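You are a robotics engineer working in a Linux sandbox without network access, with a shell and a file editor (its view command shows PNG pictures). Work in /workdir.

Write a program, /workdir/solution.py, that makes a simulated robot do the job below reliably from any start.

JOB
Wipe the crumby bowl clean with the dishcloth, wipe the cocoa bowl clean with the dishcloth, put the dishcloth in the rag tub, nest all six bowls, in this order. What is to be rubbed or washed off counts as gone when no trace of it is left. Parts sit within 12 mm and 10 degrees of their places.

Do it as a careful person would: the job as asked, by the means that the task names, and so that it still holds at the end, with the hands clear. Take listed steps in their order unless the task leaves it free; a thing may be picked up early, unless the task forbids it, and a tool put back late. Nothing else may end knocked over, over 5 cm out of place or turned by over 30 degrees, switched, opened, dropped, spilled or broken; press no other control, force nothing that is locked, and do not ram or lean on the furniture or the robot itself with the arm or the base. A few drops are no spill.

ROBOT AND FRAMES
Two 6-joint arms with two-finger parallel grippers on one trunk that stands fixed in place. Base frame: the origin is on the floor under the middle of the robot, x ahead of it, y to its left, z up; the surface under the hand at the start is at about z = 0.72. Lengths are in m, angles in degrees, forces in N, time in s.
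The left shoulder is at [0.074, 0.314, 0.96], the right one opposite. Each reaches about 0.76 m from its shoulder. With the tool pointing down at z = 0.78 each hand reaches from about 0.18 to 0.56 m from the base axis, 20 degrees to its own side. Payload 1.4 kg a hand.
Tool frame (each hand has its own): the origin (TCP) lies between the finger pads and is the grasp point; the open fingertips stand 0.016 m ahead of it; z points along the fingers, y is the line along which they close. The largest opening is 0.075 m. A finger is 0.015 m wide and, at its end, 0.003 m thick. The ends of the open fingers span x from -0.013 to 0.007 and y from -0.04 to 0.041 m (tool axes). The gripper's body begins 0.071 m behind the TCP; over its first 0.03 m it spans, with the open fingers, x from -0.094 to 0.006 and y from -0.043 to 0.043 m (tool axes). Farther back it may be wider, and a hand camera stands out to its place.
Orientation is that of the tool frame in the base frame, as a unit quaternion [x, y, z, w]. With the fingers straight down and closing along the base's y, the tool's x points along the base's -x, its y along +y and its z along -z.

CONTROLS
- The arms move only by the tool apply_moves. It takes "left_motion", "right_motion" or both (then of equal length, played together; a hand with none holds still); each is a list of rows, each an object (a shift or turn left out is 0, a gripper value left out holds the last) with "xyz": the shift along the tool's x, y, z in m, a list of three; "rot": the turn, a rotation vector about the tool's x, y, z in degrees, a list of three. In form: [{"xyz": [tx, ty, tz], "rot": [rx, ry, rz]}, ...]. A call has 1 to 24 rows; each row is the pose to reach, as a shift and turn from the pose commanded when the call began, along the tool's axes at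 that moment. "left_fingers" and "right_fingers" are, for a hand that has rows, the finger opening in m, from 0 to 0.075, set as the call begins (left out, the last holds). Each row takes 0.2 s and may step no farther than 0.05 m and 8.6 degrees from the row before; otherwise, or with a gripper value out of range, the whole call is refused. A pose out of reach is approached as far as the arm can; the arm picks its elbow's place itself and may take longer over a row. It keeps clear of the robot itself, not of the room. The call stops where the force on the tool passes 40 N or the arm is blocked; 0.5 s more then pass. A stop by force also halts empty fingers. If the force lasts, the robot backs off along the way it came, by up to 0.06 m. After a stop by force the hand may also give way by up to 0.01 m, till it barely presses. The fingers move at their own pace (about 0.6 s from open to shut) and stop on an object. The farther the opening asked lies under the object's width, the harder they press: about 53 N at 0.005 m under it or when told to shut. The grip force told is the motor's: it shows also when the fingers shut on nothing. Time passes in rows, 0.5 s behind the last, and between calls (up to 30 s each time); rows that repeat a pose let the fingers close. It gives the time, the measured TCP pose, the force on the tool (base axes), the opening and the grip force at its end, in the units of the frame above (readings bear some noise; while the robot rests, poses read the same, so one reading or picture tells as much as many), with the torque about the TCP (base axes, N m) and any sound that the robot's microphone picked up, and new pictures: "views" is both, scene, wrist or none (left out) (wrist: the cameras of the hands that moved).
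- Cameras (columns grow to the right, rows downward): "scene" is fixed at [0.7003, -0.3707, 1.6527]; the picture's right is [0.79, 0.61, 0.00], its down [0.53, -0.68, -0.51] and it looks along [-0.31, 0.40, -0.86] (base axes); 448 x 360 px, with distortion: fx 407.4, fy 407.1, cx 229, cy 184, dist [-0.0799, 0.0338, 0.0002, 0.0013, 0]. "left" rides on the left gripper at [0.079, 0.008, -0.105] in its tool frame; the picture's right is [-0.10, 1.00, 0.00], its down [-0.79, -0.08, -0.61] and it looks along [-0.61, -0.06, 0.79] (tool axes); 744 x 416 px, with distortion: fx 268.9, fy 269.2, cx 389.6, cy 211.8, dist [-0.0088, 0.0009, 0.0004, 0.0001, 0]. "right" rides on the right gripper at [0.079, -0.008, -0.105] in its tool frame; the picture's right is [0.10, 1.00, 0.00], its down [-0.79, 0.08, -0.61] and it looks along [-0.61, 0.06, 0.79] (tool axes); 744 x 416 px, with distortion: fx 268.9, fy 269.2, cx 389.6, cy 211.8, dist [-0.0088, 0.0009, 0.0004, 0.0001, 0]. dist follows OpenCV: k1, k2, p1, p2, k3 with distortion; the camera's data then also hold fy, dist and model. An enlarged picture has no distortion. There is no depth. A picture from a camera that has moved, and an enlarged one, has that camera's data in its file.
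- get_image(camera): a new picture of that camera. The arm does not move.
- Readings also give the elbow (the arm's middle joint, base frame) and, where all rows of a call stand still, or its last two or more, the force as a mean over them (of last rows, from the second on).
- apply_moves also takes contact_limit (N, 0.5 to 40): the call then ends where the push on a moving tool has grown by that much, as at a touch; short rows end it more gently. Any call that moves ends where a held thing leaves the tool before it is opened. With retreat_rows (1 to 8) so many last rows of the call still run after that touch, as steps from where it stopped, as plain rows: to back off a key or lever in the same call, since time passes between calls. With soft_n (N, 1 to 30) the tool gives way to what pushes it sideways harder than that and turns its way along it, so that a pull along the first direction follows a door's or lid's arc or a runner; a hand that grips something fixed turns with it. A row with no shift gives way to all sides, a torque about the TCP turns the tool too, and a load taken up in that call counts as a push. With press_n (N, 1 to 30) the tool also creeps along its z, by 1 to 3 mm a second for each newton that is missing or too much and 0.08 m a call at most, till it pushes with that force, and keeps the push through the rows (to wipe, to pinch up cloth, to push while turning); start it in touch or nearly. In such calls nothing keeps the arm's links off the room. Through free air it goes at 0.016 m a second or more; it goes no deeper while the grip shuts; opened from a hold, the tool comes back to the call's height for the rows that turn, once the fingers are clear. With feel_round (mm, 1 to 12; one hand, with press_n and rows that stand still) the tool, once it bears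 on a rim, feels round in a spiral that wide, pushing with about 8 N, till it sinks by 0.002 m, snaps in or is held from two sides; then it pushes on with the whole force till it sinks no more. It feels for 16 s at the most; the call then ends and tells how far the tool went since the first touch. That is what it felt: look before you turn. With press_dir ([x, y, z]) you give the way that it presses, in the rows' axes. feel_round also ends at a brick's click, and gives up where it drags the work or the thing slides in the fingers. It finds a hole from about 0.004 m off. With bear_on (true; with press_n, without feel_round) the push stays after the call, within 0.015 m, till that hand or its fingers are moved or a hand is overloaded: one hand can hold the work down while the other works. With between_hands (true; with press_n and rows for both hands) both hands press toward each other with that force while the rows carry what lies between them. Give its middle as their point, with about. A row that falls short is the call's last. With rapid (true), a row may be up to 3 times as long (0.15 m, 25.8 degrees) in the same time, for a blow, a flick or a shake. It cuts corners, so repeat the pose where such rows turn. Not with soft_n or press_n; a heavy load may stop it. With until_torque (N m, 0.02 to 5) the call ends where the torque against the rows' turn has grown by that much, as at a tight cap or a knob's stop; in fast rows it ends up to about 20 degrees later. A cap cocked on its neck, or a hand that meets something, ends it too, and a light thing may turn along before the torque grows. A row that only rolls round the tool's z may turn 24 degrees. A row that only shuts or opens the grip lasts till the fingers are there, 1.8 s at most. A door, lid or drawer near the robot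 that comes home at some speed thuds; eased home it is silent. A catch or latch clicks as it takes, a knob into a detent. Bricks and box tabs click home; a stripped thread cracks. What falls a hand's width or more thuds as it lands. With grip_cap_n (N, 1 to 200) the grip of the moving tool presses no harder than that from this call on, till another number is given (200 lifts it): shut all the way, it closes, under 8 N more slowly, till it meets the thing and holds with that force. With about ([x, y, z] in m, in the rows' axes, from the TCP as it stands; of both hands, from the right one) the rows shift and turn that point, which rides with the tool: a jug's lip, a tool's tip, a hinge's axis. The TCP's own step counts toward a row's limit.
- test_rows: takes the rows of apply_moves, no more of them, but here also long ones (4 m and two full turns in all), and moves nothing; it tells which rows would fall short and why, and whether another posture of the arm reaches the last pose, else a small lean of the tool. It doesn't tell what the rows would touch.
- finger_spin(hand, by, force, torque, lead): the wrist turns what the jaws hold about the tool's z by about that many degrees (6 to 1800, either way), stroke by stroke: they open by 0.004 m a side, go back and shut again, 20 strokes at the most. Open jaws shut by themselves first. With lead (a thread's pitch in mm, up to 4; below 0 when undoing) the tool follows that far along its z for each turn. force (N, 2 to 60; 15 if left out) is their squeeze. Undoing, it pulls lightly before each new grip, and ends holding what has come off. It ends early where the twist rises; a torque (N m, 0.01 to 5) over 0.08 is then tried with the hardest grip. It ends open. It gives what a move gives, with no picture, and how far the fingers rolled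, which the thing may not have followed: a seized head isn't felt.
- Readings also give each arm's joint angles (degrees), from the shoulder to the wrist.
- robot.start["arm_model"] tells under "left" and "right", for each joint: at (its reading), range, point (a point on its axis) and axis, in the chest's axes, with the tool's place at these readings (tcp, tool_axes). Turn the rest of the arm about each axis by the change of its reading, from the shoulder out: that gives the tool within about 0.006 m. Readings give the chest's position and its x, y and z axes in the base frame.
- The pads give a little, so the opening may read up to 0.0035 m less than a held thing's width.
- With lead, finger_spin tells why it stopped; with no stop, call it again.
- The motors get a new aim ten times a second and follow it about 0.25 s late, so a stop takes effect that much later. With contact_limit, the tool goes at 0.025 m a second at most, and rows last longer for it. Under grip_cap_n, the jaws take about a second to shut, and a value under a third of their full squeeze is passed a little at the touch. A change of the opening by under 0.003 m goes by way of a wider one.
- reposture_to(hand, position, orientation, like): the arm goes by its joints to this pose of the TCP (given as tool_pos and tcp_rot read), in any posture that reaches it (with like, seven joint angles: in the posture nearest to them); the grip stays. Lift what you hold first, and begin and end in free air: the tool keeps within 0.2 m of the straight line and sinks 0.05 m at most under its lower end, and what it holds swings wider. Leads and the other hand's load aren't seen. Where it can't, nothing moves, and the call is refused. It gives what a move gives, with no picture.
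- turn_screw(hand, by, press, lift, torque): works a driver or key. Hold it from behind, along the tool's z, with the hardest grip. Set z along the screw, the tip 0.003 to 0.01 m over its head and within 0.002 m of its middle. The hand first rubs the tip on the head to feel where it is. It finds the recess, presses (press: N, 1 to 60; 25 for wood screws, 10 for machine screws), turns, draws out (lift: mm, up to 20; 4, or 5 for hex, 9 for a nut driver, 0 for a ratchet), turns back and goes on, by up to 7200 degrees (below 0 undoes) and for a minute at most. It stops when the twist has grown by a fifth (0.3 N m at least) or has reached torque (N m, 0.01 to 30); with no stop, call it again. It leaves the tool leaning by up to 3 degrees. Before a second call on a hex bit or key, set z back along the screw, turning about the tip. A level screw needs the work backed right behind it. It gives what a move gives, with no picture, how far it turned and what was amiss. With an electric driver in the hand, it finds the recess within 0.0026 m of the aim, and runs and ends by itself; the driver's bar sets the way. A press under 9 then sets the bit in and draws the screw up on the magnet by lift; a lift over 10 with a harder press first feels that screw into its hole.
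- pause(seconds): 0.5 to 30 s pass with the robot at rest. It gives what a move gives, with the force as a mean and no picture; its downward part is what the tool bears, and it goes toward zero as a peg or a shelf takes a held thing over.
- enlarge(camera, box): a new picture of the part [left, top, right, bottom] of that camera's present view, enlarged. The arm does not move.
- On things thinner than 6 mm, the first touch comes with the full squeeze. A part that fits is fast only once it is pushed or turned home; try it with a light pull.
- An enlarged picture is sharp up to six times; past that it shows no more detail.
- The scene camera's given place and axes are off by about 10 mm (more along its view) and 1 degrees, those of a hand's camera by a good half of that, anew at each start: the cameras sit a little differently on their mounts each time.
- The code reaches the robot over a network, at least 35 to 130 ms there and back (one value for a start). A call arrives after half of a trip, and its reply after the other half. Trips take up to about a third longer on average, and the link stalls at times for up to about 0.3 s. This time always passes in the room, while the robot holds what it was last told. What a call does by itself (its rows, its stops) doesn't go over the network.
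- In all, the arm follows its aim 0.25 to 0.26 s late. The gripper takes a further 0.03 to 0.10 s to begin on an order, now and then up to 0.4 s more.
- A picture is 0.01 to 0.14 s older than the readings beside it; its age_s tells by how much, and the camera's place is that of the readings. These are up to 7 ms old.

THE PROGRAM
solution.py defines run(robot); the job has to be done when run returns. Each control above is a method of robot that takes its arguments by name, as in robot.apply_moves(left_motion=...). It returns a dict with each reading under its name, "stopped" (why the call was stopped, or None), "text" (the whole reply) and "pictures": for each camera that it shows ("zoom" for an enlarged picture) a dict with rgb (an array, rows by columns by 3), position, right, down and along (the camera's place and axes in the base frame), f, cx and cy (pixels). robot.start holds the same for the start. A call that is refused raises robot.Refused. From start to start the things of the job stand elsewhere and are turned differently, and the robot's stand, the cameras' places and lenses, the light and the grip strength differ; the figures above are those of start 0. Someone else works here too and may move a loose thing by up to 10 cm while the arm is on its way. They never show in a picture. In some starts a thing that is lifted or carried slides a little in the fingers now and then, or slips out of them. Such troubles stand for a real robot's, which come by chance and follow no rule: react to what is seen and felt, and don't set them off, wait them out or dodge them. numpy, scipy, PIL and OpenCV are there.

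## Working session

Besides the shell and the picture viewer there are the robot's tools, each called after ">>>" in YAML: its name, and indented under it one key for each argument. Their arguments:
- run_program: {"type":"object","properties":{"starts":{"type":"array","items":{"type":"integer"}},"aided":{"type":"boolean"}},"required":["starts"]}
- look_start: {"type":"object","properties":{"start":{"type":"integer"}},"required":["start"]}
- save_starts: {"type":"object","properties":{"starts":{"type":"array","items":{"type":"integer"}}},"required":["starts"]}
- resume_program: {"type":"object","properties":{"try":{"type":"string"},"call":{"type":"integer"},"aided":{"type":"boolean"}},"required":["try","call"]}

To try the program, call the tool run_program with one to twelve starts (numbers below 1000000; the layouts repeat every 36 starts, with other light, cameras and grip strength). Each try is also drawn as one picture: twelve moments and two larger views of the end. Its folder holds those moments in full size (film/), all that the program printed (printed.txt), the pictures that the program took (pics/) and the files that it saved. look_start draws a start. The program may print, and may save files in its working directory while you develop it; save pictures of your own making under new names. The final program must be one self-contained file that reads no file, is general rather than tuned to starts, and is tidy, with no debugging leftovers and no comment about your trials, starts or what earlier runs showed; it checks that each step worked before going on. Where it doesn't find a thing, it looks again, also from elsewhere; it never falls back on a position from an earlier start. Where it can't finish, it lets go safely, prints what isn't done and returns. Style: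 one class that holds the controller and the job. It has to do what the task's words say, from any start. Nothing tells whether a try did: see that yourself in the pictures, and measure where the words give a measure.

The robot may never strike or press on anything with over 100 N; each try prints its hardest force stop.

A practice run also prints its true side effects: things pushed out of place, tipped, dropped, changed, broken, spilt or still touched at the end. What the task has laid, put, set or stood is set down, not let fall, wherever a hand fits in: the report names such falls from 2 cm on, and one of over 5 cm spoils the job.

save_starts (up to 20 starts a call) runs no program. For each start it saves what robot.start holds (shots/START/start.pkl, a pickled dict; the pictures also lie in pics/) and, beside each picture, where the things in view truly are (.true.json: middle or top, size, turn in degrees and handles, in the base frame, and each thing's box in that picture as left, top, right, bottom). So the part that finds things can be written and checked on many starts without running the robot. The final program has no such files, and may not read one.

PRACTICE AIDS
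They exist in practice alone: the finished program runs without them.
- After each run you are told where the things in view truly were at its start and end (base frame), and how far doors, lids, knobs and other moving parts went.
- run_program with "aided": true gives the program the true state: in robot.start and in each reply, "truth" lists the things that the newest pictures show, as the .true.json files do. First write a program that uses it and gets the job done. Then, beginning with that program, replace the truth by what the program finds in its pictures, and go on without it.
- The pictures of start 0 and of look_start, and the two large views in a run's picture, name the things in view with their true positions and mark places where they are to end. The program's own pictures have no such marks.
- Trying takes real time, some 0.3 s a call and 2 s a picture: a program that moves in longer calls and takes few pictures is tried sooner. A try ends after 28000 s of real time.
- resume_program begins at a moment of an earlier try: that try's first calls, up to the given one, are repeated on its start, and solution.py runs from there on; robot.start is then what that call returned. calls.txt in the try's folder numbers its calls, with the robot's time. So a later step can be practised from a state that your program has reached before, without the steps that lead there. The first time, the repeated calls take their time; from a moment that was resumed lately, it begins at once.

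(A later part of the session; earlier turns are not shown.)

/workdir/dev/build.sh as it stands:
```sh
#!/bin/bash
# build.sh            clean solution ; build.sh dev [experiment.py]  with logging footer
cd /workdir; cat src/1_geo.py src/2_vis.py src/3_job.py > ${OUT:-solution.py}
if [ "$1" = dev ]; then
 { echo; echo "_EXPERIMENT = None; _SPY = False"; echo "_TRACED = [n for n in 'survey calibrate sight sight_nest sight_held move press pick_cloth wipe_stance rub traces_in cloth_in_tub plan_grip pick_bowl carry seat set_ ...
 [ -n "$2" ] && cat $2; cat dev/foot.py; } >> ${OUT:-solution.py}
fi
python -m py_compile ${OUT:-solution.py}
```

```bash
cd /workdir && sed -n 790,1145p src/3_job.py; cat dev/x_drop.py; cat dev/drops.sh; cat dev/foot.py
```

```text
                    self.relocate(hand, name)
                return False
            centre = fit.centre
            position, rotation = rim_grip(name, centre, azimuth, side, lean, self.perch[name][1:])
            grip = position, turn([*fit.tilt, 0.0]).T @ rotation
            self.go(hand, backed(grip, stage), 0.025 if stage else 0.012)
        if self.pose(hand)[0][2] > grip[0][2] + 0.009:
            self.failed_grips.append(attempt)
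            self.go(hand, self.grip_hover(grip), 0.025)
            self.look_round(name)
            return False
        self.settle(hand, grip)
        self.grip(hand, 0.0)
        grasp = np.array([PAD_MIDDLE, 0.0, FINGERTIP + 2 * BEAD - BITE[name], -side * FLARE[name], 0.0])
        self.holding[hand] = name
        self.load = SimpleNamespace(name=name, grasp=grasp, width=self.opening(hand), droop=0.0)
        away = sum(unit(level(centre - place)) * np.clip(RADIUS[name] + RADIUS[other] + 0.01 - apart(centre, place),
                                                         0.0, 0.015)
                   for other, place in self.place.items() if other not in (name, CLOTH) and not self.nested(other))
        clear = shifted(self.pose(hand), away * (not self.perched(name)) + 0.004 * UP)
        self.perch[name] = np.zeros(3)
        self.move(hand, line(self.pose(hand), clear, 0.01) + line(clear, shifted(clear, 0.021 * UP), 0.01))
        if self.holding[hand]:
            self.sight_held(hand, self.look(hand))
        if self.secure(hand):
            return True
        self.failed_grips.append(attempt)
        self.put_aside(hand)
        return False

    @property
    def in_hand(self):
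        """Rim centre and upward axis of the held bowl in the tool frame."""
        centre, axes = held_bowl(self.load.name, self.load.grasp)
        return centre, axes[:, 2]

    def held_centre(self, hand):
        position, rotation = self.pose(hand)
        return position + rotation @ self.in_hand[0]

    def sight_held(self, hand, view):
        """Measures how the bowl sits in the fingers, and hides it in the view.

        A narrower opening tells that it has slid, and is then looked for farther off.
        """
        load, (position, rotation) = self.load, self.pose(hand)
        slid = self.opening(hand) < load.width - 0.0005
        fit = find_held(view, (position, rotation), load.name, np.r_[PAD_MIDDLE, 0.0, load.grasp[2:]], 1 + 2 * slid)
        if fit.score > 0.45 and abs(abs(fit.state[3]) - FLARE[load.name]) < 0.3 and fit.state[2] < 0.009:
            load.grasp, load.width = fit.state, self.opening(hand)
        centre, axes = held_bowl(load.name, load.grasp)
        body = [ring(24) * RADIUS[load.name] * share - UP * HEIGHT[load.name] * depth
                for share, depth in ((1.0, 0.0), (0.82, 0.55), (FLOOR_SHARE + 0.04, 1.0))]
        hide(view, position + (centre + np.vstack(body) @ axes.T) @ rotation.T, margin=3)

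    def secure(self, hand):
        """True if the bowl is still firmly held; one that may have swung down is reckoned to hang by its rim."""
        load = self.load
        if self.holding[hand] and self.opening(hand) < load.width - 0.0005:
            self.sight_held(hand, self.look(hand))
        if self.opening(hand) < max(0.0032, load.width - 0.0012):
            load.droop, load.grasp[2] = 1.8 * RADIUS[load.name] - HEIGHT[load.name], 0.008
        return bool(self.holding[hand]) and not load.droop

    def holding_pose(self, rotation, centre):
        """The pose nearest this rotation that holds the bowl level with its rim's centre here."""
        rotation = turn(righting(rotation @ self.in_hand[1])) @ rotation
        return centre - rotation @ self.in_hand[0], rotation

    def carrying_height(self, hand, start, end):
        """The rim's height at which the held bowl safely clears what stands along this way."""
        name, way = self.load.name, [start + (end - start) * t for t in np.linspace(0, 1, 12)]
        beneath = [HEIGHT[other] for other, place in self.place.items() if other != name
                   and min(apart(point, place) for point in way) < RADIUS[name] + RADIUS[other] + 0.012]
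        return rim_height(name) + self.error[hand][0] + max(beneath, default=0.0) + self.load.droop + 0.028

    def carry(self, hand, goal, among):
        """Carries the held bowl, no higher than needed, to above the goal; false if it did not get there."""
        name, here = self.load.name, self.held_centre(hand)
        height = UP * self.carrying_height(hand, here, goal)
        lifted = level(here) + height
        lifted[0] = max(lifted[0], min(PLATFORM_FRONT + RADIUS[name] + 0.02, lifted[0] + 0.025))
        start = shifted(self.pose(hand), lifted - here)
        upright, options = righting(start[1] @ self.in_hand[1]), []
        for yaw in np.radians(np.arange(-195, 196, 15)):
            count = int(max(apart(here, goal) / 0.03, abs(yaw) / 0.11, np.linalg.norm(upright) / 0.06)) + 2
            shares = np.arange(1, count + 1) / count
            rotations = [turn(UP * yaw * t) @ turn(upright * t) @ start[1] for t in shares]
            path = [(lifted + (goal + height - lifted) * t - rotation @ self.in_hand[0], rotation)
                    for t, rotation in zip(shares, rotations)]
            seat = self.holding_pose(rotations[-1], goal + UP * rim_height(name))
            cost = (1.5 * self.strain(hand, [seat, path[-1], backed(seat, 0.05)], 0.014, ignore=among)
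                    + 0.5 * self.strain(hand, path[::2], 0.006, ignore=among) + 0.2 * abs(yaw))
            options.append((cost, yaw, path))
        return self.move(hand, line(self.pose(hand), start, 0.02) + min(options)[2])

    def transfer(self, name, spot=None):
        """Moves a bowl to a spot on the table or, without one, into the nest; true if it was set down there."""
        plan = self.plan_grip(name, self.place[CRUMBY] if spot is None else spot)
        if plan is None:
            self.hand_over(name, spot)
        if plan is None or not self.pick_bowl(name, *plan):
            return False
        hand = plan[0]
        for _ in range(6):
            arrived = self.carry(hand, *((self.place[CRUMBY], self.nest) if spot is None else (spot, ())))
            if arrived and self.secure(hand):
                if spot is not None:
                    self.stand(hand, spot)
                if spot is not None or self.seat(hand):
                    return True
            if not self.secure(hand):
                break
        self.put_aside(hand)
        return False

    def hand_over(self, name, goal):
        """Moves a bowl that neither hand can take all the way to a spot that both reach."""
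        spot = min((spot for spot, _ in self.free_spots(name) if spot[0] > 0.28), default=self.place[name],
                   key=lambda spot: max(0.55, *(apart(spot, shoulder) for shoulder in SHOULDER.values()))
                   - 2 * min(0.04, self.elbow_room(name, spot)))
        if apart(spot, self.place[name]) < 0.03 or (goal is not None and apart(spot, goal) < 0.03):
            raise RuntimeError(f"the {name} is out of reach")
        self.transfer(name, spot)

    def find_nest_beside(self, hand):
        """With a bowl held over the nest, steps aside till it no longer hides the nest; a fit or None."""
        name, start, here = self.load.name, self.pose(hand), self.held_centre(hand)
        inward, tries = unit(level(here - start[0])), []
        for shift in (0.0, 0.025, 0.05, 0.075, 0.1):
            for rise in (0.0, 0.04, 0.08):
                lift = max(rise, self.carrying_height(hand, here, here + inward * shift) - here[2])
                pose = shifted(start, inward * shift + UP * lift)
                hidden = max(0.0, RADIUS[name] - shift - rise * np.tan(FLARE[name]))
                tries.append((self.strain(hand, [pose], 0.006) + 40 * hidden + 12 * rise + 4 * shift, len(tries), pose))
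        poses = [min(tries)[2]] + [shifted(start, 0.05 * UP + 0.1 * turn(UP * angle) @ inward)
                                   for angle in (np.pi / 2, np.pi, -np.pi / 2)]
        for pose in poses:
            if self.strain(hand, [pose], 0.006) < 10:
                high = shifted(self.pose(hand), UP * min(0.02, max(0.0, pose[0][2] - self.pose(hand)[0][2])))
                self.move(hand, line(self.pose(hand), high) + line(high, pose, 0.03))
                if not self.secure(hand):
                    break
                view = self.look(hand)
                self.sight_held(hand, view)
                fit = self.sight_nest(view, self.nest)
                if fit:
                    return fit
        return None

    def seat_pose(self, hand, nest):
        """The pose that sets the held bowl in the innermost one, tipped and shifted to leave the finger room."""
        name = self.load.name
        error = turn([*nest.tilt, 0.0])
        _, rotation = self.holding_pose(error @ self.pose(hand)[1], nest.centre)
        inward, tip = unit(level(rotation @ self.in_hand[0])), 0.05
        rotation = turn(np.cross(UP, inward) * tip) @ rotation
        centre = nest.centre + self.nest_seat(name) + INSET[name] * inward + UP * tip * FLOOR_SHARE * RADIUS[name]
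        return centre - rotation @ self.in_hand[0], error.T @ rotation

    def nest_seat(self, name):
        """Where a bowl's rim belongs in the nest: halfway between the middles of the outermost and the next."""
        rank = BOWLS.index(name)
        return 0.5 * level(self.nest[BOWLS[rank - 1]]) + UP * (HEIGHT[name] - HEIGHT[CRUMBY] + rank * SHEET)

    def seat(self, hand):
        """Lowers the held bowl into the nest, steering by the rims; false if the nest is not below it."""
        expected = self.place[CRUMBY]
        first = nest = self.find_nest_beside(hand)
        if nest is None or apart(nest.centre, expected) > 0.025:
            return False
        hover = HEIGHT[self.load.name] + 0.02
        for gap in (hover, 0.028, 0.012):
            seat = self.seat_pose(hand, nest)
            now, above = self.pose(hand), shifted(seat, UP * gap)
            over = shifted(above, UP * max(0.0, now[0][2] - above[0][2]) * (gap == hover))
            arrived = self.move(hand, line(now, over, 0.03 if gap == hover else 0.012) + line(over, above, 0.02))
            if not self.secure(hand):
                return False
            view = self.look(hand)
            self.sight_held(hand, view)
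            guess = np.r_[nest.centre, nest.tilt]
            fit = fit_rims(view, rims_of(self.nest), guess, guess, np.array([4, 4, 2, 8, 8]) / 1000, 0.005)
            if not arrived or (fit.seen > 0.15 and fit.score < 0.5 * min(0.5, fit.seen / 0.6)):
                self.go(hand, shifted(seat, UP * hover), 0.02)
                return False
            if fit.seen > 0.2 and apart(fit.centre, first.centre) < 0.009:
                nest = fit
        self.set_down(hand, self.seat_pose(hand, nest))
        return True

    def stand(self, hand, spot):
        """Sets the held bowl on the table; one that hangs by its rim is laid back as it comes down."""
        seat = self.holding_pose(self.pose(hand)[1], spot + UP * (rim_height(self.load.name) + self.error[hand][0]))
        if self.load.droop:
            self.go(hand, shifted(seat, UP * self.load.droop + 0.4 * level(spot - seat[0])), 0.02)
        self.set_down(hand, seat)

    def set_down(self, hand, seat):
        """Lowers the held bowl till it bears, opens just enough and draws out along its wall."""
        self.go(hand, shifted(seat, 0.005 * UP), 0.012)
        self.settle(hand, shifted(seat, 0.005 * UP), 0.008)
        for _ in range(6):
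            before = self.pose(hand)[0][2]
            self.go(hand, (np.r_[seat[0][:2], before - 0.004], seat[1]), 0.003, touching=True)
            if not self.holding[hand] or (before - self.pose(hand)[0][2] < 0.002 and before < seat[0][2] + 0.008):
                break
        rest = self.pose(hand)[0]
        self.let_go(hand, self.opening(hand) + 0.009)
        self.lead[hand] = np.clip(self.lead[hand], -self.lag[hand], self.lag[hand])
        loose = rest + 0.006 * UP, self.pose(hand)[1]
        self.go(hand, backed(loose, 0.003), 0.004)
        begun, clear = backed(loose, 0.011), backed(loose, BITE[self.load.name] + 0.004)
        way_out = line(begun, clear, 0.007) + line(clear, shifted(clear, 0.04 * UP), 0.02)
        if not self.move(hand, line(self.pose(hand), begun, 0.007) + way_out):
            self.go(hand, way_out[-1], 0.02)

    def put_aside(self, hand):
        """Sets a bowl on the nearest free spot of the table, the cloth out of the way, and lifts the hand clear."""
        name = self.holding[hand]
        if name is None:
            self.go(hand, shifted(self.pose(hand), 0.05 * UP))
            return
        here = self.place[name]
        near = SHOULDER[hand] if name == CLOTH else here
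        spots = [spot for spot, _ in self.free_spots(name) or self.free_spots(name, 0.0)
                 if 0.26 < apart(spot, SHOULDER[hand]) < 0.6]
        spot = min(spots, key=lambda spot: apart(spot, near) - 3 * min(0.04, self.elbow_room(name, spot)), default=here)
        if name != CLOTH and self.elbow_room(name, here) > 0 and self.on_table(TINY, here):
            spot = here
        if name == CLOTH:
            rotation = self.pinch_rotation(hand, spot, 0.0, None)[1]
            self.travel(hand, (spot + UP * (TABLE + 0.15), rotation))
            self.go(hand, (spot + UP * (TABLE + 0.028), rotation), 0.03)
            self.let_go(hand, 0.05)
            self.go(hand, (spot + UP * (TABLE + 0.13), rotation))
            return
        for _ in range(3):
            if not self.holding[hand] or apart(spot, self.place[name]) < 0.005 or self.carry(hand, spot, ()):
                break
        if self.holding[hand]:
            self.stand(hand, spot)
        else:
            self.put_aside(hand)

    def read_nest(self, view, name, least):
        """Measures where each rim lies in the nest; true, and the bowl is counted in, if its own is among them.

        Rims pass for their neighbours, so several first guesses are followed up and the best whole is kept.
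        """
        expected, readings = {**self.nest, name: self.nest_seat(name)}, []
        near = self.place[CRUMBY] + UP * rim_height(CRUMBY)
        for span, rims in product((0.04, 0.13), (rims_of(expected), lone_rim(CRUMBY))):
            readings += [find_nested(view, expected, guess) for guess in find_rims(view, rims, near, span)[:2]]
            best = max(readings, key=lambda reading: reading.score)
            if best.score > 0.7:
                break
        if best.score < least:
            return False
        self.nest = best.nest
        self.learn_error(view, CRUMBY, best)
        for other in self.nest:
            self.note(other, best.centre)
        return True

    def off_centre(self, name):
        """How far a nested bowl is from the middle of the outermost or of the next one."""
        return max(apart(self.nest[name], self.nest[other]) for other in (CRUMBY, BOWLS[BOWLS.index(name) - 1]))

    def nudge(self, name, seat):
        """Lowers the shut fingers into the innermost bowl and opens them till one has pushed it to this seat."""
        expected, flare, options = self.place[name], FLARE[name], []
        way, opening = unit(level(seat - self.nest[name])), min(0.075, 2 * apart(seat, self.nest[name]) + 0.014)
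        wall = seat + way * (RADIUS[name] - 3.5 * BEAD) - 0.012 * (UP + np.tan(flare) * way)
        for hand, side, lean in product(SHOULDER, (1, -1), np.radians((0, 8, 16, 24, 32))):
            outward = unit(level(expected - SHOULDER[hand]))
            rotation = pointing_down(np.arctan2(way[1], way[0]) - side * np.pi / 2, lean, outward)
            tip = np.array([-0.003, side * (opening / 2 + 0.003), FINGERTIP])
            pose = expected + UP * rim_height(CRUMBY) + wall - rotation @ tip, rotation
            cost = self.strain(hand, [pose, shifted(pose, 0.075 * UP)], 0.0, inside=self.nest) + 4 * lean
            options.append((cost + 2 * apart(self.pose(hand)[0], expected), len(options), hand, tip, pose))
        cost, _, hand, tip, pose = min(options)
        if cost > 12:
            return
        self.travel(hand, shifted(pose, 0.075 * UP), 0.0)
        nest = self.sight_nest(self.look(hand), self.nest)
        if nest is None or apart(nest.centre, expected) > 0.035:
            return
        error, normal = turn([*nest.tilt, 0.0]), np.cos(flare) * way - np.sin(flare) * UP
        pose = nest.centre + wall - pose[1] @ tip, error.T @ pose[1]
        above = shifted(pose, 0.035 * UP)
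        if self.move(hand, line(self.pose(hand), above) + line(above, pose, 0.012)):
            self.settle(hand, pose, 0.005)
            position, rotation = self.pose(hand)
            gap = (nest.centre + wall - position - error @ rotation @ tip) @ normal
            opening += 2 * gap / abs(error @ rotation[:, 1] @ normal)
            self.grip(hand, float(np.clip(opening, 0.004, min(0.075, 1.4 * RADIUS[name]))))
            self.grip(hand, 0.0)
        self.go(hand, shifted(self.pose(hand), 0.08 * UP), 0.025)

    def make_room(self):
        """Slides the outermost bowl, while it is empty, away from one that could hardly be gripped beside it."""
        for name in BOWLS[2:] * 2:
            here, centre = self.place[CRUMBY], self.known(name) + UP * rim_height(name)
            if apart(here, centre) > RADIUS[CRUMBY] + RADIUS[name] + 0.06:
                continue
            plan, others = self.plan_grip(name, here), [other for other in self.place if other != CRUMBY]
            if plan is None or self.clearance(plan[0], rim_grip(name, centre, *plan[1:]), self.grip_opening(name),
                                              ignore=others) < 0.018:
                shift = max((0.03 * turn(UP * angle) @ unit(level(here - centre)) for angle in (0.0, -0.6, 0.6)),
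                            key=lambda shift: self.elbow_room(CRUMBY, here + shift))
                if self.elbow_room(CRUMBY, here + shift) > 0.02 and self.on_table(CRUMBY, here + shift):
                    self.nudge(CRUMBY, shift)
                    self.look_round(CRUMBY)

    def sits_in_nest(self, name):
        """Looks into the nest, and nudges the bowl till it sits in the middle; false if it is not in there.

        A doubtful reading is believed only once a look from another side was no better.
        """
        misses = nudges = 0
        while misses < 3:
            hand = min(SHOULDER, key=lambda hand: apart(self.pose(hand)[0], self.place[CRUMBY]))
            view = self.look_at(hand, CRUMBY, 0.0, 0.075, distance=0.27 + 0.02 * misses, afresh=misses > 0)
            if not self.read_nest(view, name, 0.67 - 0.08 * misses):
                misses += 1
                if misses == 2 and name not in self.nest and self.search_askew(hand, name):
                    return False
                if misses == 2 and not self.sight_nest(view, self.nest):
                    self.search(CRUMBY)
            elif self.off_centre(name) < 0.0065 + 0.0007 * nudges or nudges == 4:
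                self.sight_neighbours(view, CRUMBY)
                return True
            else:
                self.nudge(name, self.nest_seat(name))
                nudges += 1
        if name not in self.nest:
            self.relocate(hand, name)
        return name in self.nest

    def nest_bowls(self):
        """Puts each bowl into the next larger one; true if all are then seen to sit in the middle."""
        self.make_room()
        for name in BOWLS[1:]:
            for _ in range(8):
                seated = self.transfer(name)
                fallen_in = not self.perched(name) and apart(self.place[name], self.place[CRUMBY]) < RADIUS[CRUMBY]
                if (seated or fallen_in) and self.sits_in_nest(name):
                    break
            else:
                raise RuntimeError(f"the {name} does not sit in the nest")
        return max(self.off_centre(name) for name in BOWLS[1:]) < 0.012


def run(robot):
    BowlJob(robot).run()
def _drop(job):
    """nest only; opens the fingers once per bowl somewhere on the way, then takes picture pairs"""
    g = np.random.default_rng(int(abs(job.pose('left')[0].sum()) * 1e5) + int(job.robot.start['pictures']['left']['rgb'].sum()) % 1000); carry = BowlJob.carry; dropped = set()
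    def carry2(self, hand, goal, among):
        name = self.load.name
        if name in dropped or not among: return carry(self, hand, goal, among)
        dropped.add(name); move = self.move
        def move2(h, path, **k):
            del self.move
            want = g.uniform(0.025, 0.135)
            d = [apart(p[0] + p[1] @ self.in_hand[0], goal) for p in path]
            n = next(i for i, x in enumerate(d) if x < want)
            f = (d[n - 1] - want) / (d[n - 1] - d[n])
            self.move(h, path[:n] + [(path[n - 1][0] + f * (path[n][0] - path[n - 1][0]), path[n][1])])
            self.grip(h, 0.02); self.grip(h, 0.0); self.robot.get_image(camera='scene')
            t, c = self.robot.truth[name], self.robot.truth[CRUMBY]
            print(self.robot.n, 'DROP', name, round(want, 3), np.round((np.array(t['centre']) - c['centre']) * 1000), 'tilt', t['tilt'], 'w', self.opening(h), file=_dbg)
            return False
        self.move = move2
        return carry(self, hand, goal, among)
    BowlJob.carry = carry2
    try:
        job.survey(VESSELS + (CLOTH,))
        print('nest', job.nest_bowls())
    except (RuntimeError, job.robot.Refused) as trouble:
        print('STOP', trouble)
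    job.clear_hands()
_EXPERIMENT = _drop
_TRACED += ['search_askew', 'sight_askew']
#!/bin/bash
for d in runs/$1_*; do echo "== $d"; grep -h "DROP\|search_askew\|pick_bowl.*False\| search \|!! .*force" $d/dbg.txt | sed 's/ prep bowl//; s/\[0\.[0-9]*, -\?0\.[0-9]*, 0\.0\]//' | cut -c1-${W:-175} | head -${N:-14}; done


# ======== dev footer
import pickle as _pk, time as _tm, traceback as _tb
_dbg = open('dbg.txt', 'w', buffering=1)
def _fmt(v):
    if isinstance(v, SimpleNamespace):
        if hasattr(v, 'score') and hasattr(v, 'centre'): return f"fit{np.round(v.centre*1000,1).tolist()} tilt{np.round(np.degrees(v.tilt),1).tolist()} s{v.score:.2f} v{v.seen:.2f}"
        if hasattr(v, 'area'): return f"cloth{np.round(v.centre[:2],3)} a{v.area:.4f} w{v.whole:.2f}"
        return 'view'
    if isinstance(v, np.ndarray): return str(np.round(v, 3).tolist()) if v.size <= 6 else f'arr{len(v)}'
    if isinstance(v, dict): return '{' + '; '.join(f'{k[:6]}:{_fmt(x)}' for k, x in v.items()) + '}'
    if isinstance(v, (tuple, list)): return '(' + ', '.join(_fmt(x) for x in v[:6]) + ')'
    if isinstance(v, (float, np.floating)): return f'{v:.3f}'
    return str(v)[:40]
class _Rec:
    def __init__(s, robot):
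        s._r = robot; s.start = robot.start; s.Refused = robot.Refused; s.n = 0; s.truth = {}; s.t = 0
        s.f = open('log.pkl', 'wb') if getattr(robot, 'replay', False) is not True else None
        s._put('start', {}, robot.start)
    def _put(s, name, k, r):
        for t in r.get('truth') or []:
            if 'centre' in t and (('bowl' in t['name']) or 'tub' in t['name'] or 'cloth' in t['name']):
                key = CLOTH if 'cloth' in t['name'] else min(VESSELS, key=lambda n: abs(2 * RADIUS[n] - t['size'][0]))
                s.truth[key] = t
        s.t = r.get('time', s.t)
        if s.f:
            r = dict(r); r['pictures'] = {c: dict(p, rgb=None) for c, p in (r.get('pictures') or {}).items()}
            _pk.dump((name, k, r), s.f); s.f.flush()
    def __getattr__(s, name):
        def call(**k):
            r = getattr(s._r, name)(**k); s.n += 1; s._put(name, k, r)
            odd = r.get('stopped') or [f'{a}: {b}' for a, b in r.items() if 'out of reach' in a]
            if odd: print(s.n, '!!', str(odd)[:230], file=_dbg)
            for a, b in r.items():
                if 'sound' in a or 'heard' in a: print(s.n, 'SOUND', a, b, file=_dbg)
            return r
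        return call
def _trace(name):
    f = getattr(BowlJob, name)
    def g(self, *a, **k):
        rb = self.robot; n0 = rb.n
        r = f(self, *a, **k); extra = ''
        if _SPY and name in ('let_go', 'set_down'): rb.get_image(camera='scene')
        nm = next((x for x in a if isinstance(x, str) and x in RADIUS), None)
        if name == 'sight' and r is not None and nm in rb.truth:
            extra = f"err{np.round((r.centre - rb.truth[nm]['centre'] - UP * (HEIGHT[nm] / 2 - BEAD)) * 1000, 1).tolist()}"
        if name in ('read_nest', 'nudge', 'sits_in_nest', 'set_down', 'let_go') and CRUMBY in rb.truth:
            c = np.array(rb.truth[CRUMBY]['centre'])
            extra = f'TRUE {c[:2].tolist()} ' + ' '.join(f"{np.round((np.array(rb.truth[b]['centre']) - c) * 1000).astype(int).tolist()}t{rb.truth[b]['tilt']}" for b in BOWLS[1:] if b in rb.truth and apart(rb.truth[b]['centre'], c) < .06)
        shown = _fmt(r)
        if name in ('sits_in_nest', 'read_nest'): shown += ' ' + ' '.join(f"{np.round(x[:2] * 1000).astype(int).tolist()}" for n, x in self.nest.items() if n != CRUMBY)
        if name in ('sight_nest', 'seat_pose') and (r is not None) and CRUMBY in rb.truth:
            ft = r if name == 'sight_nest' else a[1]; shown = _fmt(ft); extra = f"err{np.round((ft.centre - rb.truth[CRUMBY]['centre'] - UP * (HEIGHT[CRUMBY] / 2 - BEAD)) * 1000, 1).tolist()}"
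        if name == 'sight_held': extra = f"p{np.round(self.load.grasp[:3] * 1000, 1).tolist()} a{np.round(np.degrees(self.load.grasp[3:]), 1).tolist()} w{self.opening(a[0])} F{self.reading[a[0] + '_grip_force']}"
        if name == 'move': shown = f"{r} err{np.round((self.pose(a[0])[0] - a[1][-1][0]) * 1000, 1).tolist()} z{self.pose(a[0])[0][2]} w{self.opening(a[0])}"; a = a[:1]
        if name == 'press': shown = f"{r} {self.pose(a[0])[0].tolist()} F{self.reading[a[0] + '_force']} w{self.opening(a[0])}"; a = a[:2]
        if name == 'survey': extra = ' '.join(f"{n[:3]}{np.round((p - rb.truth[n]['centre'])[:2] * 1000).astype(int).tolist() if n in rb.truth else np.round(p[:2], 3).tolist()}" for n, p in self.place.items())
        if name in ('sight', 'sight_nest'): extra += ' E' + ' '.join(f'{e[0] * 1000:.0f},{np.degrees(e[1]):.1f},{np.degrees(e[2]):.1f}' for e in [a[0].error])
        if name in ('search_askew', 'sight_askew', 'relocate') and nm in rb.truth: extra = f"perch{np.round(self.perch[nm] * [1000, 57.3, 57.3], 1).tolist()} at{_fmt(self.place[nm])} TRUE{rb.truth[nm]['centre']} t{rb.truth[nm]['tilt']} " + str([round(float(f.score), 2) for f in getattr(find_askew, 'found', [])])
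        if name == 'secure' and r: return r
        if name == 'calibrate': extra = _fmt(self.mount[a[0]] * 1000)
        print(f"{n0}-{rb.n} t{rb.t:.0f} {name}", *[_fmt(x) for x in a if isinstance(x, (str, float, int))], '->', shown, extra, file=_dbg)
        return r
    setattr(BowlJob, name, g)
for _n in _TRACED: _trace(_n)
def run(robot):
    try: (_EXPERIMENT or BowlJob.run)(BowlJob(_Rec(robot)))
    except Exception: _tb.print_exc(file=_dbg); raise
    print('cpu', round(_tm.process_time()), file=_dbg)
```

```bash
cd /workdir && export OMP_NUM_THREADS=1 && dev/build.sh && (time timeout 550 python dev/fake.py 0 7 10 17 1001 1008 2>&1 | tail -12); nproc
```

```text
0 cpu4 t255/49 n168 p66 free3.2  gap20  w20 Lr w0 Lr tub26/0.020 l0 l0 r0 n l0 n l0 n l0 n l0 n 
7 cpu5 t321/49 n213 p78 free6.0  gap19  l0 larg->[0.4  0.39] l0 tiny->[0.54 0.33] l0 crum->[0.42 0.16] w20 Lr w0 Lr tub44/0.032 l0 l0 l0 l0 r0 n l0 n l0 n l0 n l0 n 
10 cpu4 t266/50 n178 p67 free6.0  gap22  w0 Lr w0 Lr tub18/0.020 l0 N r0 n l0 n l0 n l0 n l0 n 
17 cpu5 t289/50 n184 p69 free6.0  gap8  w0 Lr w0 Lr tub18/0.020 r0 N r0 N r0 n l0 n l0 n l0 n r0 n 
1001 cpu5 t286/51 n182 p69 free6.0  gap21  w14 Lr w0 Lr tub26/0.020 r0 l0 r0 l0 r0 [coco moved [ 0.42 -0.24]] r0 n r0 [larg moved [0.42 0.19]] l0 [crum moved [ 0.57 -0.08]] n l0 n l0 n r0 n 
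1008 cpu5 t305/54 n188 p73 free6.0  gap21  r0 crum->[0.47 0.12] [crum moved [0.53 0.06]] w20 Lr [coco moved [ 0.36 -0.1 ]] [coco moved [ 0.37 -0.17]] w0 Lr tub26/0.020 l0 n l0 n l0 n l0 n l0 n 
1
real	0m29.308s
user	0m28.844s
sys	0m0.137s
```

```bash
cd /workdir && sed -i 's/self.grip(h, 0.02); self.grip(h, 0.0)/self.grip(h, 0.03); self.grip(h, 0.0)/' dev/x_drop.py && dev/build.sh dev dev/x_drop.py
```

```text
(no output)
```

>>> run_program:
  starts: [188,189,190,191,192,193,194,195]
  aided: true

```text
start 188: the program crashed; ended at 0 s after 0 calls; force stops 0; side effects: none; picture: runs/035_start188/film.png
truly, at the start (base frame, m): dishcloth middle [0.415, -0.298, 0.725]; crumby bowl middle [0.563, 0.09, 0.75], turned -90.0 degrees; cocoa bowl middle [0.416, -0.116, 0.747], turned -90.0 degrees; rag tub top [0.705, -0.187, 0.724], turned -86.0 degrees; prep bowl middle [0.466, 0.294, 0.745], turned -94.0 degrees; prep bowl middle [0.794, 0.249, 0.743], turned 47.0 degrees; prep bowl middle [0.466, 0.464, 0.74], turned 18.0 degrees; prep bowl middle [0.391, 0.064, 0.738], turned -84.0 degrees; rag tub middle [0.705, -0.187, 0.758], turned -86.0 degrees
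truly, at the end (base frame, m): dishcloth middle [0.415, -0.298, 0.725]; crumby bowl middle [0.563, 0.09, 0.75], turned -90.0 degrees; cocoa bowl middle [0.416, -0.116, 0.747], turned -90.0 degrees; rag tub top [0.705, -0.187, 0.724], turned -86.0 degrees; prep bowl middle [0.466, 0.294, 0.745], turned -94.0 degrees; prep bowl middle [0.794, 0.249, 0.743], turned 47.0 degrees; prep bowl middle [0.466, 0.464, 0.74], turned 18.0 degrees; prep bowl middle [0.391, 0.064, 0.738], turned -84.0 degrees; rag tub middle [0.705, -0.187, 0.758], turned -86.0 degrees
Traceback (most recent call last):
  File "solution.py", line 1844, in <module>
    for _n in _TRACED: _trace(_n)
                       ~~~~~~^^^^
  File "solution.py", line 1818, in _trace
    f = getattr(BowlJob, name)
AttributeError: type object 'BowlJob' has no attribute 'sight_askew'

start 189: the program crashed; ended at 0 s after 0 calls; force stops 0; side effects: none; picture: runs/035_start189/film.png
truly, at the start (base frame, m): dishcloth middle [0.415, -0.398, 0.725]; crumby bowl middle [0.563, -0.01, 0.75], turned -90.0 degrees; cocoa bowl middle [0.429, -0.219, 0.747], turned -91.0 degrees; rag tub top [0.71, -0.314, 0.724], turned -85.0 degrees; prep bowl middle [0.419, 0.203, 0.745], turned -100.0 degrees; prep bowl middle [0.652, 0.218, 0.743], turned 5.0 degrees; prep bowl middle [0.478, 0.397, 0.74], turned 115.0 degrees; prep bowl middle [0.372, 0.021, 0.738], turned -85.0 degrees; rag tub middle [0.71, -0.314, 0.758], turned -85.0 degrees
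truly, at the end (base frame, m): dishcloth middle [0.415, -0.398, 0.725]; crumby bowl middle [0.563, -0.01, 0.75], turned -90.0 degrees; cocoa bowl middle [0.429, -0.219, 0.747], turned -91.0 degrees; rag tub top [0.71, -0.314, 0.724], turned -85.0 degrees; prep bowl middle [0.419, 0.203, 0.745], turned -100.0 degrees; prep bowl middle [0.652, 0.218, 0.743], turned 5.0 degrees; prep bowl middle [0.478, 0.397, 0.74], turned 115.0 degrees; prep bowl middle [0.372, 0.021, 0.738], turned -85.0 degrees; rag tub middle [0.71, -0.314, 0.758], turned -85.0 degrees
Traceback (most recent call last):
  File "solution.py", line 1844, in <module>
    for _n in _TRACED: _trace(_n)
                       ~~~~~~^^^^
  File "solution.py", line 1818, in _trace
    f = getattr(BowlJob, name)
AttributeError: type object 'BowlJob' has no attribute 'sight_askew'

start 190: the program crashed; ended at 0 s after 0 calls; force stops 0; side effects: none; picture: runs/035_start190/film.png
truly, at the start (base frame, m): dishcloth middle [0.265, -0.348, 0.725]; crumby bowl middle [0.413, 0.04, 0.75], turned -90.0 degrees; cocoa bowl middle [0.275, -0.171, 0.747], turned -91.0 degrees; rag tub top [0.488, -0.174, 0.724], turned -92.0 degrees; prep bowl middle [0.245, 0.251, 0.745], turned -91.0 degrees; prep bowl middle [0.539, 0.369, 0.743], turned -71.0 degrees; prep bowl middle [0.277, 0.472, 0.74], turned -134.0 degrees; prep bowl middle [0.207, 0.041, 0.738], turned -85.0 degrees; rag tub middle [0.488, -0.174, 0.758], turned -92.0 degrees
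truly, at the end (base frame, m): dishcloth middle [0.265, -0.348, 0.725]; crumby bowl middle [0.413, 0.04, 0.75], turned -90.0 degrees; cocoa bowl middle [0.275, -0.171, 0.747], turned -91.0 degrees; rag tub top [0.488, -0.174, 0.724], turned -92.0 degrees; prep bowl middle [0.245, 0.251, 0.745], turned -91.0 degrees; prep bowl middle [0.539, 0.369, 0.743], turned -71.0 degrees; prep bowl middle [0.277, 0.472, 0.74], turned -134.0 degrees; prep bowl middle [0.207, 0.041, 0.738], turned -85.0 degrees; rag tub middle [0.488, -0.174, 0.758], turned -92.0 degrees
Traceback (most recent call last):
  File "solution.py", line 1844, in <module>
    for _n in _TRACED: _trace(_n)
                       ~~~~~~^^^^
  File "solution.py", line 1818, in _trace
    f = getattr(BowlJob, name)
AttributeError: type object 'BowlJob' has no attribute 'sight_askew'

start 191: the program crashed; ended at 0 s after 0 calls; force stops 0; side effects: none; picture: runs/035_start191/film.png
truly, at the start (base frame, m): dishcloth middle [0.315, -0.398, 0.725]; crumby bowl middle [0.463, -0.01, 0.75], turned -90.0 degrees; cocoa bowl middle [0.327, -0.219, 0.747], turned -92.0 degrees; rag tub top [0.569, -0.31, 0.724], turned -84.0 degrees; prep bowl middle [0.316, 0.186, 0.745], turned -94.0 degrees; prep bowl middle [0.549, 0.194, 0.743], turned -173.0 degrees; prep bowl middle [0.329, 0.375, 0.74], turned -50.0 degrees; prep bowl middle [0.288, -0.02, 0.738], turned -89.0 degrees; rag tub middle [0.569, -0.31, 0.758], turned -84.0 degrees
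truly, at the end (base frame, m): dishcloth middle [0.315, -0.398, 0.725]; crumby bowl middle [0.463, -0.01, 0.75], turned -90.0 degrees; cocoa bowl middle [0.327, -0.219, 0.747], turned -92.0 degrees; rag tub top [0.569, -0.31, 0.724], turned -84.0 degrees; prep bowl middle [0.316, 0.186, 0.745], turned -94.0 degrees; prep bowl middle [0.549, 0.194, 0.743], turned -173.0 degrees; prep bowl middle [0.329, 0.375, 0.74], turned -50.0 degrees; prep bowl middle [0.288, -0.02, 0.738], turned -89.0 degrees; rag tub middle [0.569, -0.31, 0.758], turned -84.0 degrees
Traceback (most recent call last):
  File "solution.py", line 1844, in <module>
    for _n in _TRACED: _trace(_n)
                       ~~~~~~^^^^
  File "solution.py", line 1818, in _trace
    f = getattr(BowlJob, name)
AttributeError: type object 'BowlJob' has no attribute 'sight_askew'

start 192: the program crashed; ended at 0 s after 0 calls; force stops 0; side effects: none; picture: runs/035_start192/film.png
truly, at the start (base frame, m): dishcloth middle [0.315, -0.298, 0.725]; crumby bowl middle [0.463, 0.09, 0.75], turned -90.0 degrees; cocoa bowl middle [0.324, -0.126, 0.747], turned -93.0 degrees; rag tub top [0.578, -0.209, 0.724], turned -112.0 degrees; prep bowl middle [0.392, 0.293, 0.745], turned -84.0 degrees; prep bowl middle [0.673, 0.264, 0.743], turned 13.0 degrees; prep bowl middle [0.383, 0.479, 0.74], turned 60.0 degrees; prep bowl middle [0.27, 0.068, 0.738], turned -103.0 degrees; rag tub middle [0.578, -0.209, 0.758], turned -112.0 degrees
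truly, at the end (base frame, m): dishcloth middle [0.315, -0.298, 0.725]; crumby bowl middle [0.463, 0.09, 0.75], turned -90.0 degrees; cocoa bowl middle [0.324, -0.126, 0.747], turned -93.0 degrees; rag tub top [0.578, -0.209, 0.724], turned -112.0 degrees; prep bowl middle [0.392, 0.293, 0.745], turned -84.0 degrees; prep bowl middle [0.673, 0.264, 0.743], turned 13.0 degrees; prep bowl middle [0.383, 0.479, 0.74], turned 60.0 degrees; prep bowl middle [0.27, 0.068, 0.738], turned -103.0 degrees; rag tub middle [0.578, -0.209, 0.758], turned -112.0 degrees
Traceback (most recent call last):
  File "solution.py", line 1844, in <module>
    for _n in _TRACED: _trace(_n)
                       ~~~~~~^^^^
  File "solution.py", line 1818, in _trace
    f = getattr(BowlJob, name)
AttributeError: type object 'BowlJob' has no attribute 'sight_askew'

start 193: the program crashed; ended at 0 s after 0 calls; force stops 0; side effects: none; picture: runs/035_start193/film.png
truly, at the start (base frame, m): dishcloth middle [0.415, -0.398, 0.725]; crumby bowl middle [0.563, -0.01, 0.75], turned -90.0 degrees; cocoa bowl middle [0.429, -0.235, 0.747], turned -90.0 degrees; rag tub top [0.677, -0.32, 0.724], turned -65.0 degrees; prep bowl middle [0.42, 0.18, 0.745], turned -90.0 degrees; prep bowl middle [0.68, 0.344, 0.743], turned -82.0 degrees; prep bowl middle [0.453, 0.354, 0.74], turned 35.0 degrees; prep bowl middle [0.371, -0.051, 0.738], turned -94.0 degrees; rag tub middle [0.677, -0.32, 0.758], turned -65.0 degrees
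truly, at the end (base frame, m): dishcloth middle [0.415, -0.398, 0.725]; crumby bowl middle [0.563, -0.01, 0.75], turned -90.0 degrees; cocoa bowl middle [0.429, -0.235, 0.747], turned -90.0 degrees; rag tub top [0.677, -0.32, 0.724], turned -65.0 degrees; prep bowl middle [0.42, 0.18, 0.745], turned -90.0 degrees; prep bowl middle [0.68, 0.344, 0.743], turned -82.0 degrees; prep bowl middle [0.453, 0.354, 0.74], turned 35.0 degrees; prep bowl middle [0.371, -0.051, 0.738], turned -94.0 degrees; rag tub middle [0.677, -0.32, 0.758], turned -65.0 degrees
Traceback (most recent call last):
  File "solution.py", line 1844, in <module>
    for _n in _TRACED: _trace(_n)
                       ~~~~~~^^^^
  File "solution.py", line 1818, in _trace
    f = getattr(BowlJob, name)
AttributeError: type object 'BowlJob' has no attribute 'sight_askew'

start 194: the program crashed; ended at 0 s after 0 calls; force stops 0; side effects: none; picture: runs/035_start194/film.png
truly, at the start (base frame, m): dishcloth middle [0.315, -0.348, 0.725]; crumby bowl middle [0.463, 0.04, 0.75], turned -90.0 degrees; cocoa bowl middle [0.323, -0.174, 0.747], turned -92.0 degrees; rag tub top [0.543, -0.196, 0.724], turned -116.0 degrees; prep bowl middle [0.348, 0.246, 0.745], turned -96.0 degrees; prep bowl middle [0.637, 0.266, 0.743], turned 172.0 degrees; prep bowl middle [0.449, 0.426, 0.74], turned -24.0 degrees; prep bowl middle [0.278, 0.031, 0.738], turned -71.0 degrees; rag tub middle [0.543, -0.196, 0.758], turned -116.0 degrees
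truly, at the end (base frame, m): dishcloth middle [0.315, -0.348, 0.725]; crumby bowl middle [0.463, 0.04, 0.75], turned -90.0 degrees; cocoa bowl middle [0.323, -0.174, 0.747], turned -92.0 degrees; rag tub top [0.543, -0.196, 0.724], turned -116.0 degrees; prep bowl middle [0.348, 0.246, 0.745], turned -96.0 degrees; prep bowl middle [0.637, 0.266, 0.743], turned 172.0 degrees; prep bowl middle [0.449, 0.426, 0.74], turned -24.0 degrees; prep bowl middle [0.278, 0.031, 0.738], turned -71.0 degrees; rag tub middle [0.543, -0.196, 0.758], turned -116.0 degrees
Traceback (most recent call last):
  File "solution.py", line 1844, in <module>
    for _n in _TRACED: _trace(_n)
                       ~~~~~~^^^^
  File "solution.py", line 1818, in _trace
    f = getattr(BowlJob, name)
AttributeError: type object 'BowlJob' has no attribute 'sight_askew'

start 195: the program crashed; ended at 0 s after 0 calls; force stops 0; side effects: none; picture: runs/035_start195/film.png
truly, at the start (base frame, m): dishcloth middle [0.265, -0.298, 0.725]; crumby bowl middle [0.413, 0.09, 0.75], turned -90.0 degrees; cocoa bowl middle [0.264, -0.125, 0.747], turned -93.0 degrees; rag tub top [0.513, -0.143, 0.724], turned -67.0 degrees; prep bowl middle [0.316, 0.339, 0.745], turned -90.0 degrees; prep bowl middle [0.511, 0.351, 0.743], turned 100.0 degrees; prep bowl middle [0.305, 0.496, 0.74], turned -177.0 degrees; prep bowl middle [0.228, 0.092, 0.738], turned -75.0 degrees; rag tub middle [0.513, -0.143, 0.758], turned -67.0 degrees
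truly, at the end (base frame, m): dishcloth middle [0.265, -0.298, 0.725]; crumby bowl middle [0.413, 0.09, 0.75], turned -90.0 degrees; cocoa bowl middle [0.264, -0.125, 0.747], turned -93.0 degrees; rag tub top [0.513, -0.143, 0.724], turned -67.0 degrees; prep bowl middle [0.316, 0.339, 0.745], turned -90.0 degrees; prep bowl middle [0.511, 0.351, 0.743], turned 100.0 degrees; prep bowl middle [0.305, 0.496, 0.74], turned -177.0 degrees; prep bowl middle [0.228, 0.092, 0.738], turned -75.0 degrees; rag tub middle [0.513, -0.143, 0.758], turned -67.0 degrees
Traceback (most recent call last):
  File "solution.py", line 1844, in <module>
    for _n in _TRACED: _trace(_n)
                       ~~~~~~^^^^
  File "solution.py", line 1818, in _trace
    f = getattr(BowlJob, name)
AttributeError: type object 'BowlJob' has no attribute 'sight_askew'
```

```bash
cd /workdir && sed -i "s/_TRACED += \['search_askew', 'sight_askew'\]/_TRACED += ['search_askew']/" dev/x_drop.py && echo 'D=$(mktemp -d); F=$(realpath ${OUT:-solution.py}); (cd $D && python -c "import runpy; runpy.run_path(\"$F\")" && echo loads)' >> dev/build.sh && dev/build.sh dev dev/x_drop.py
```

```text
loads
```

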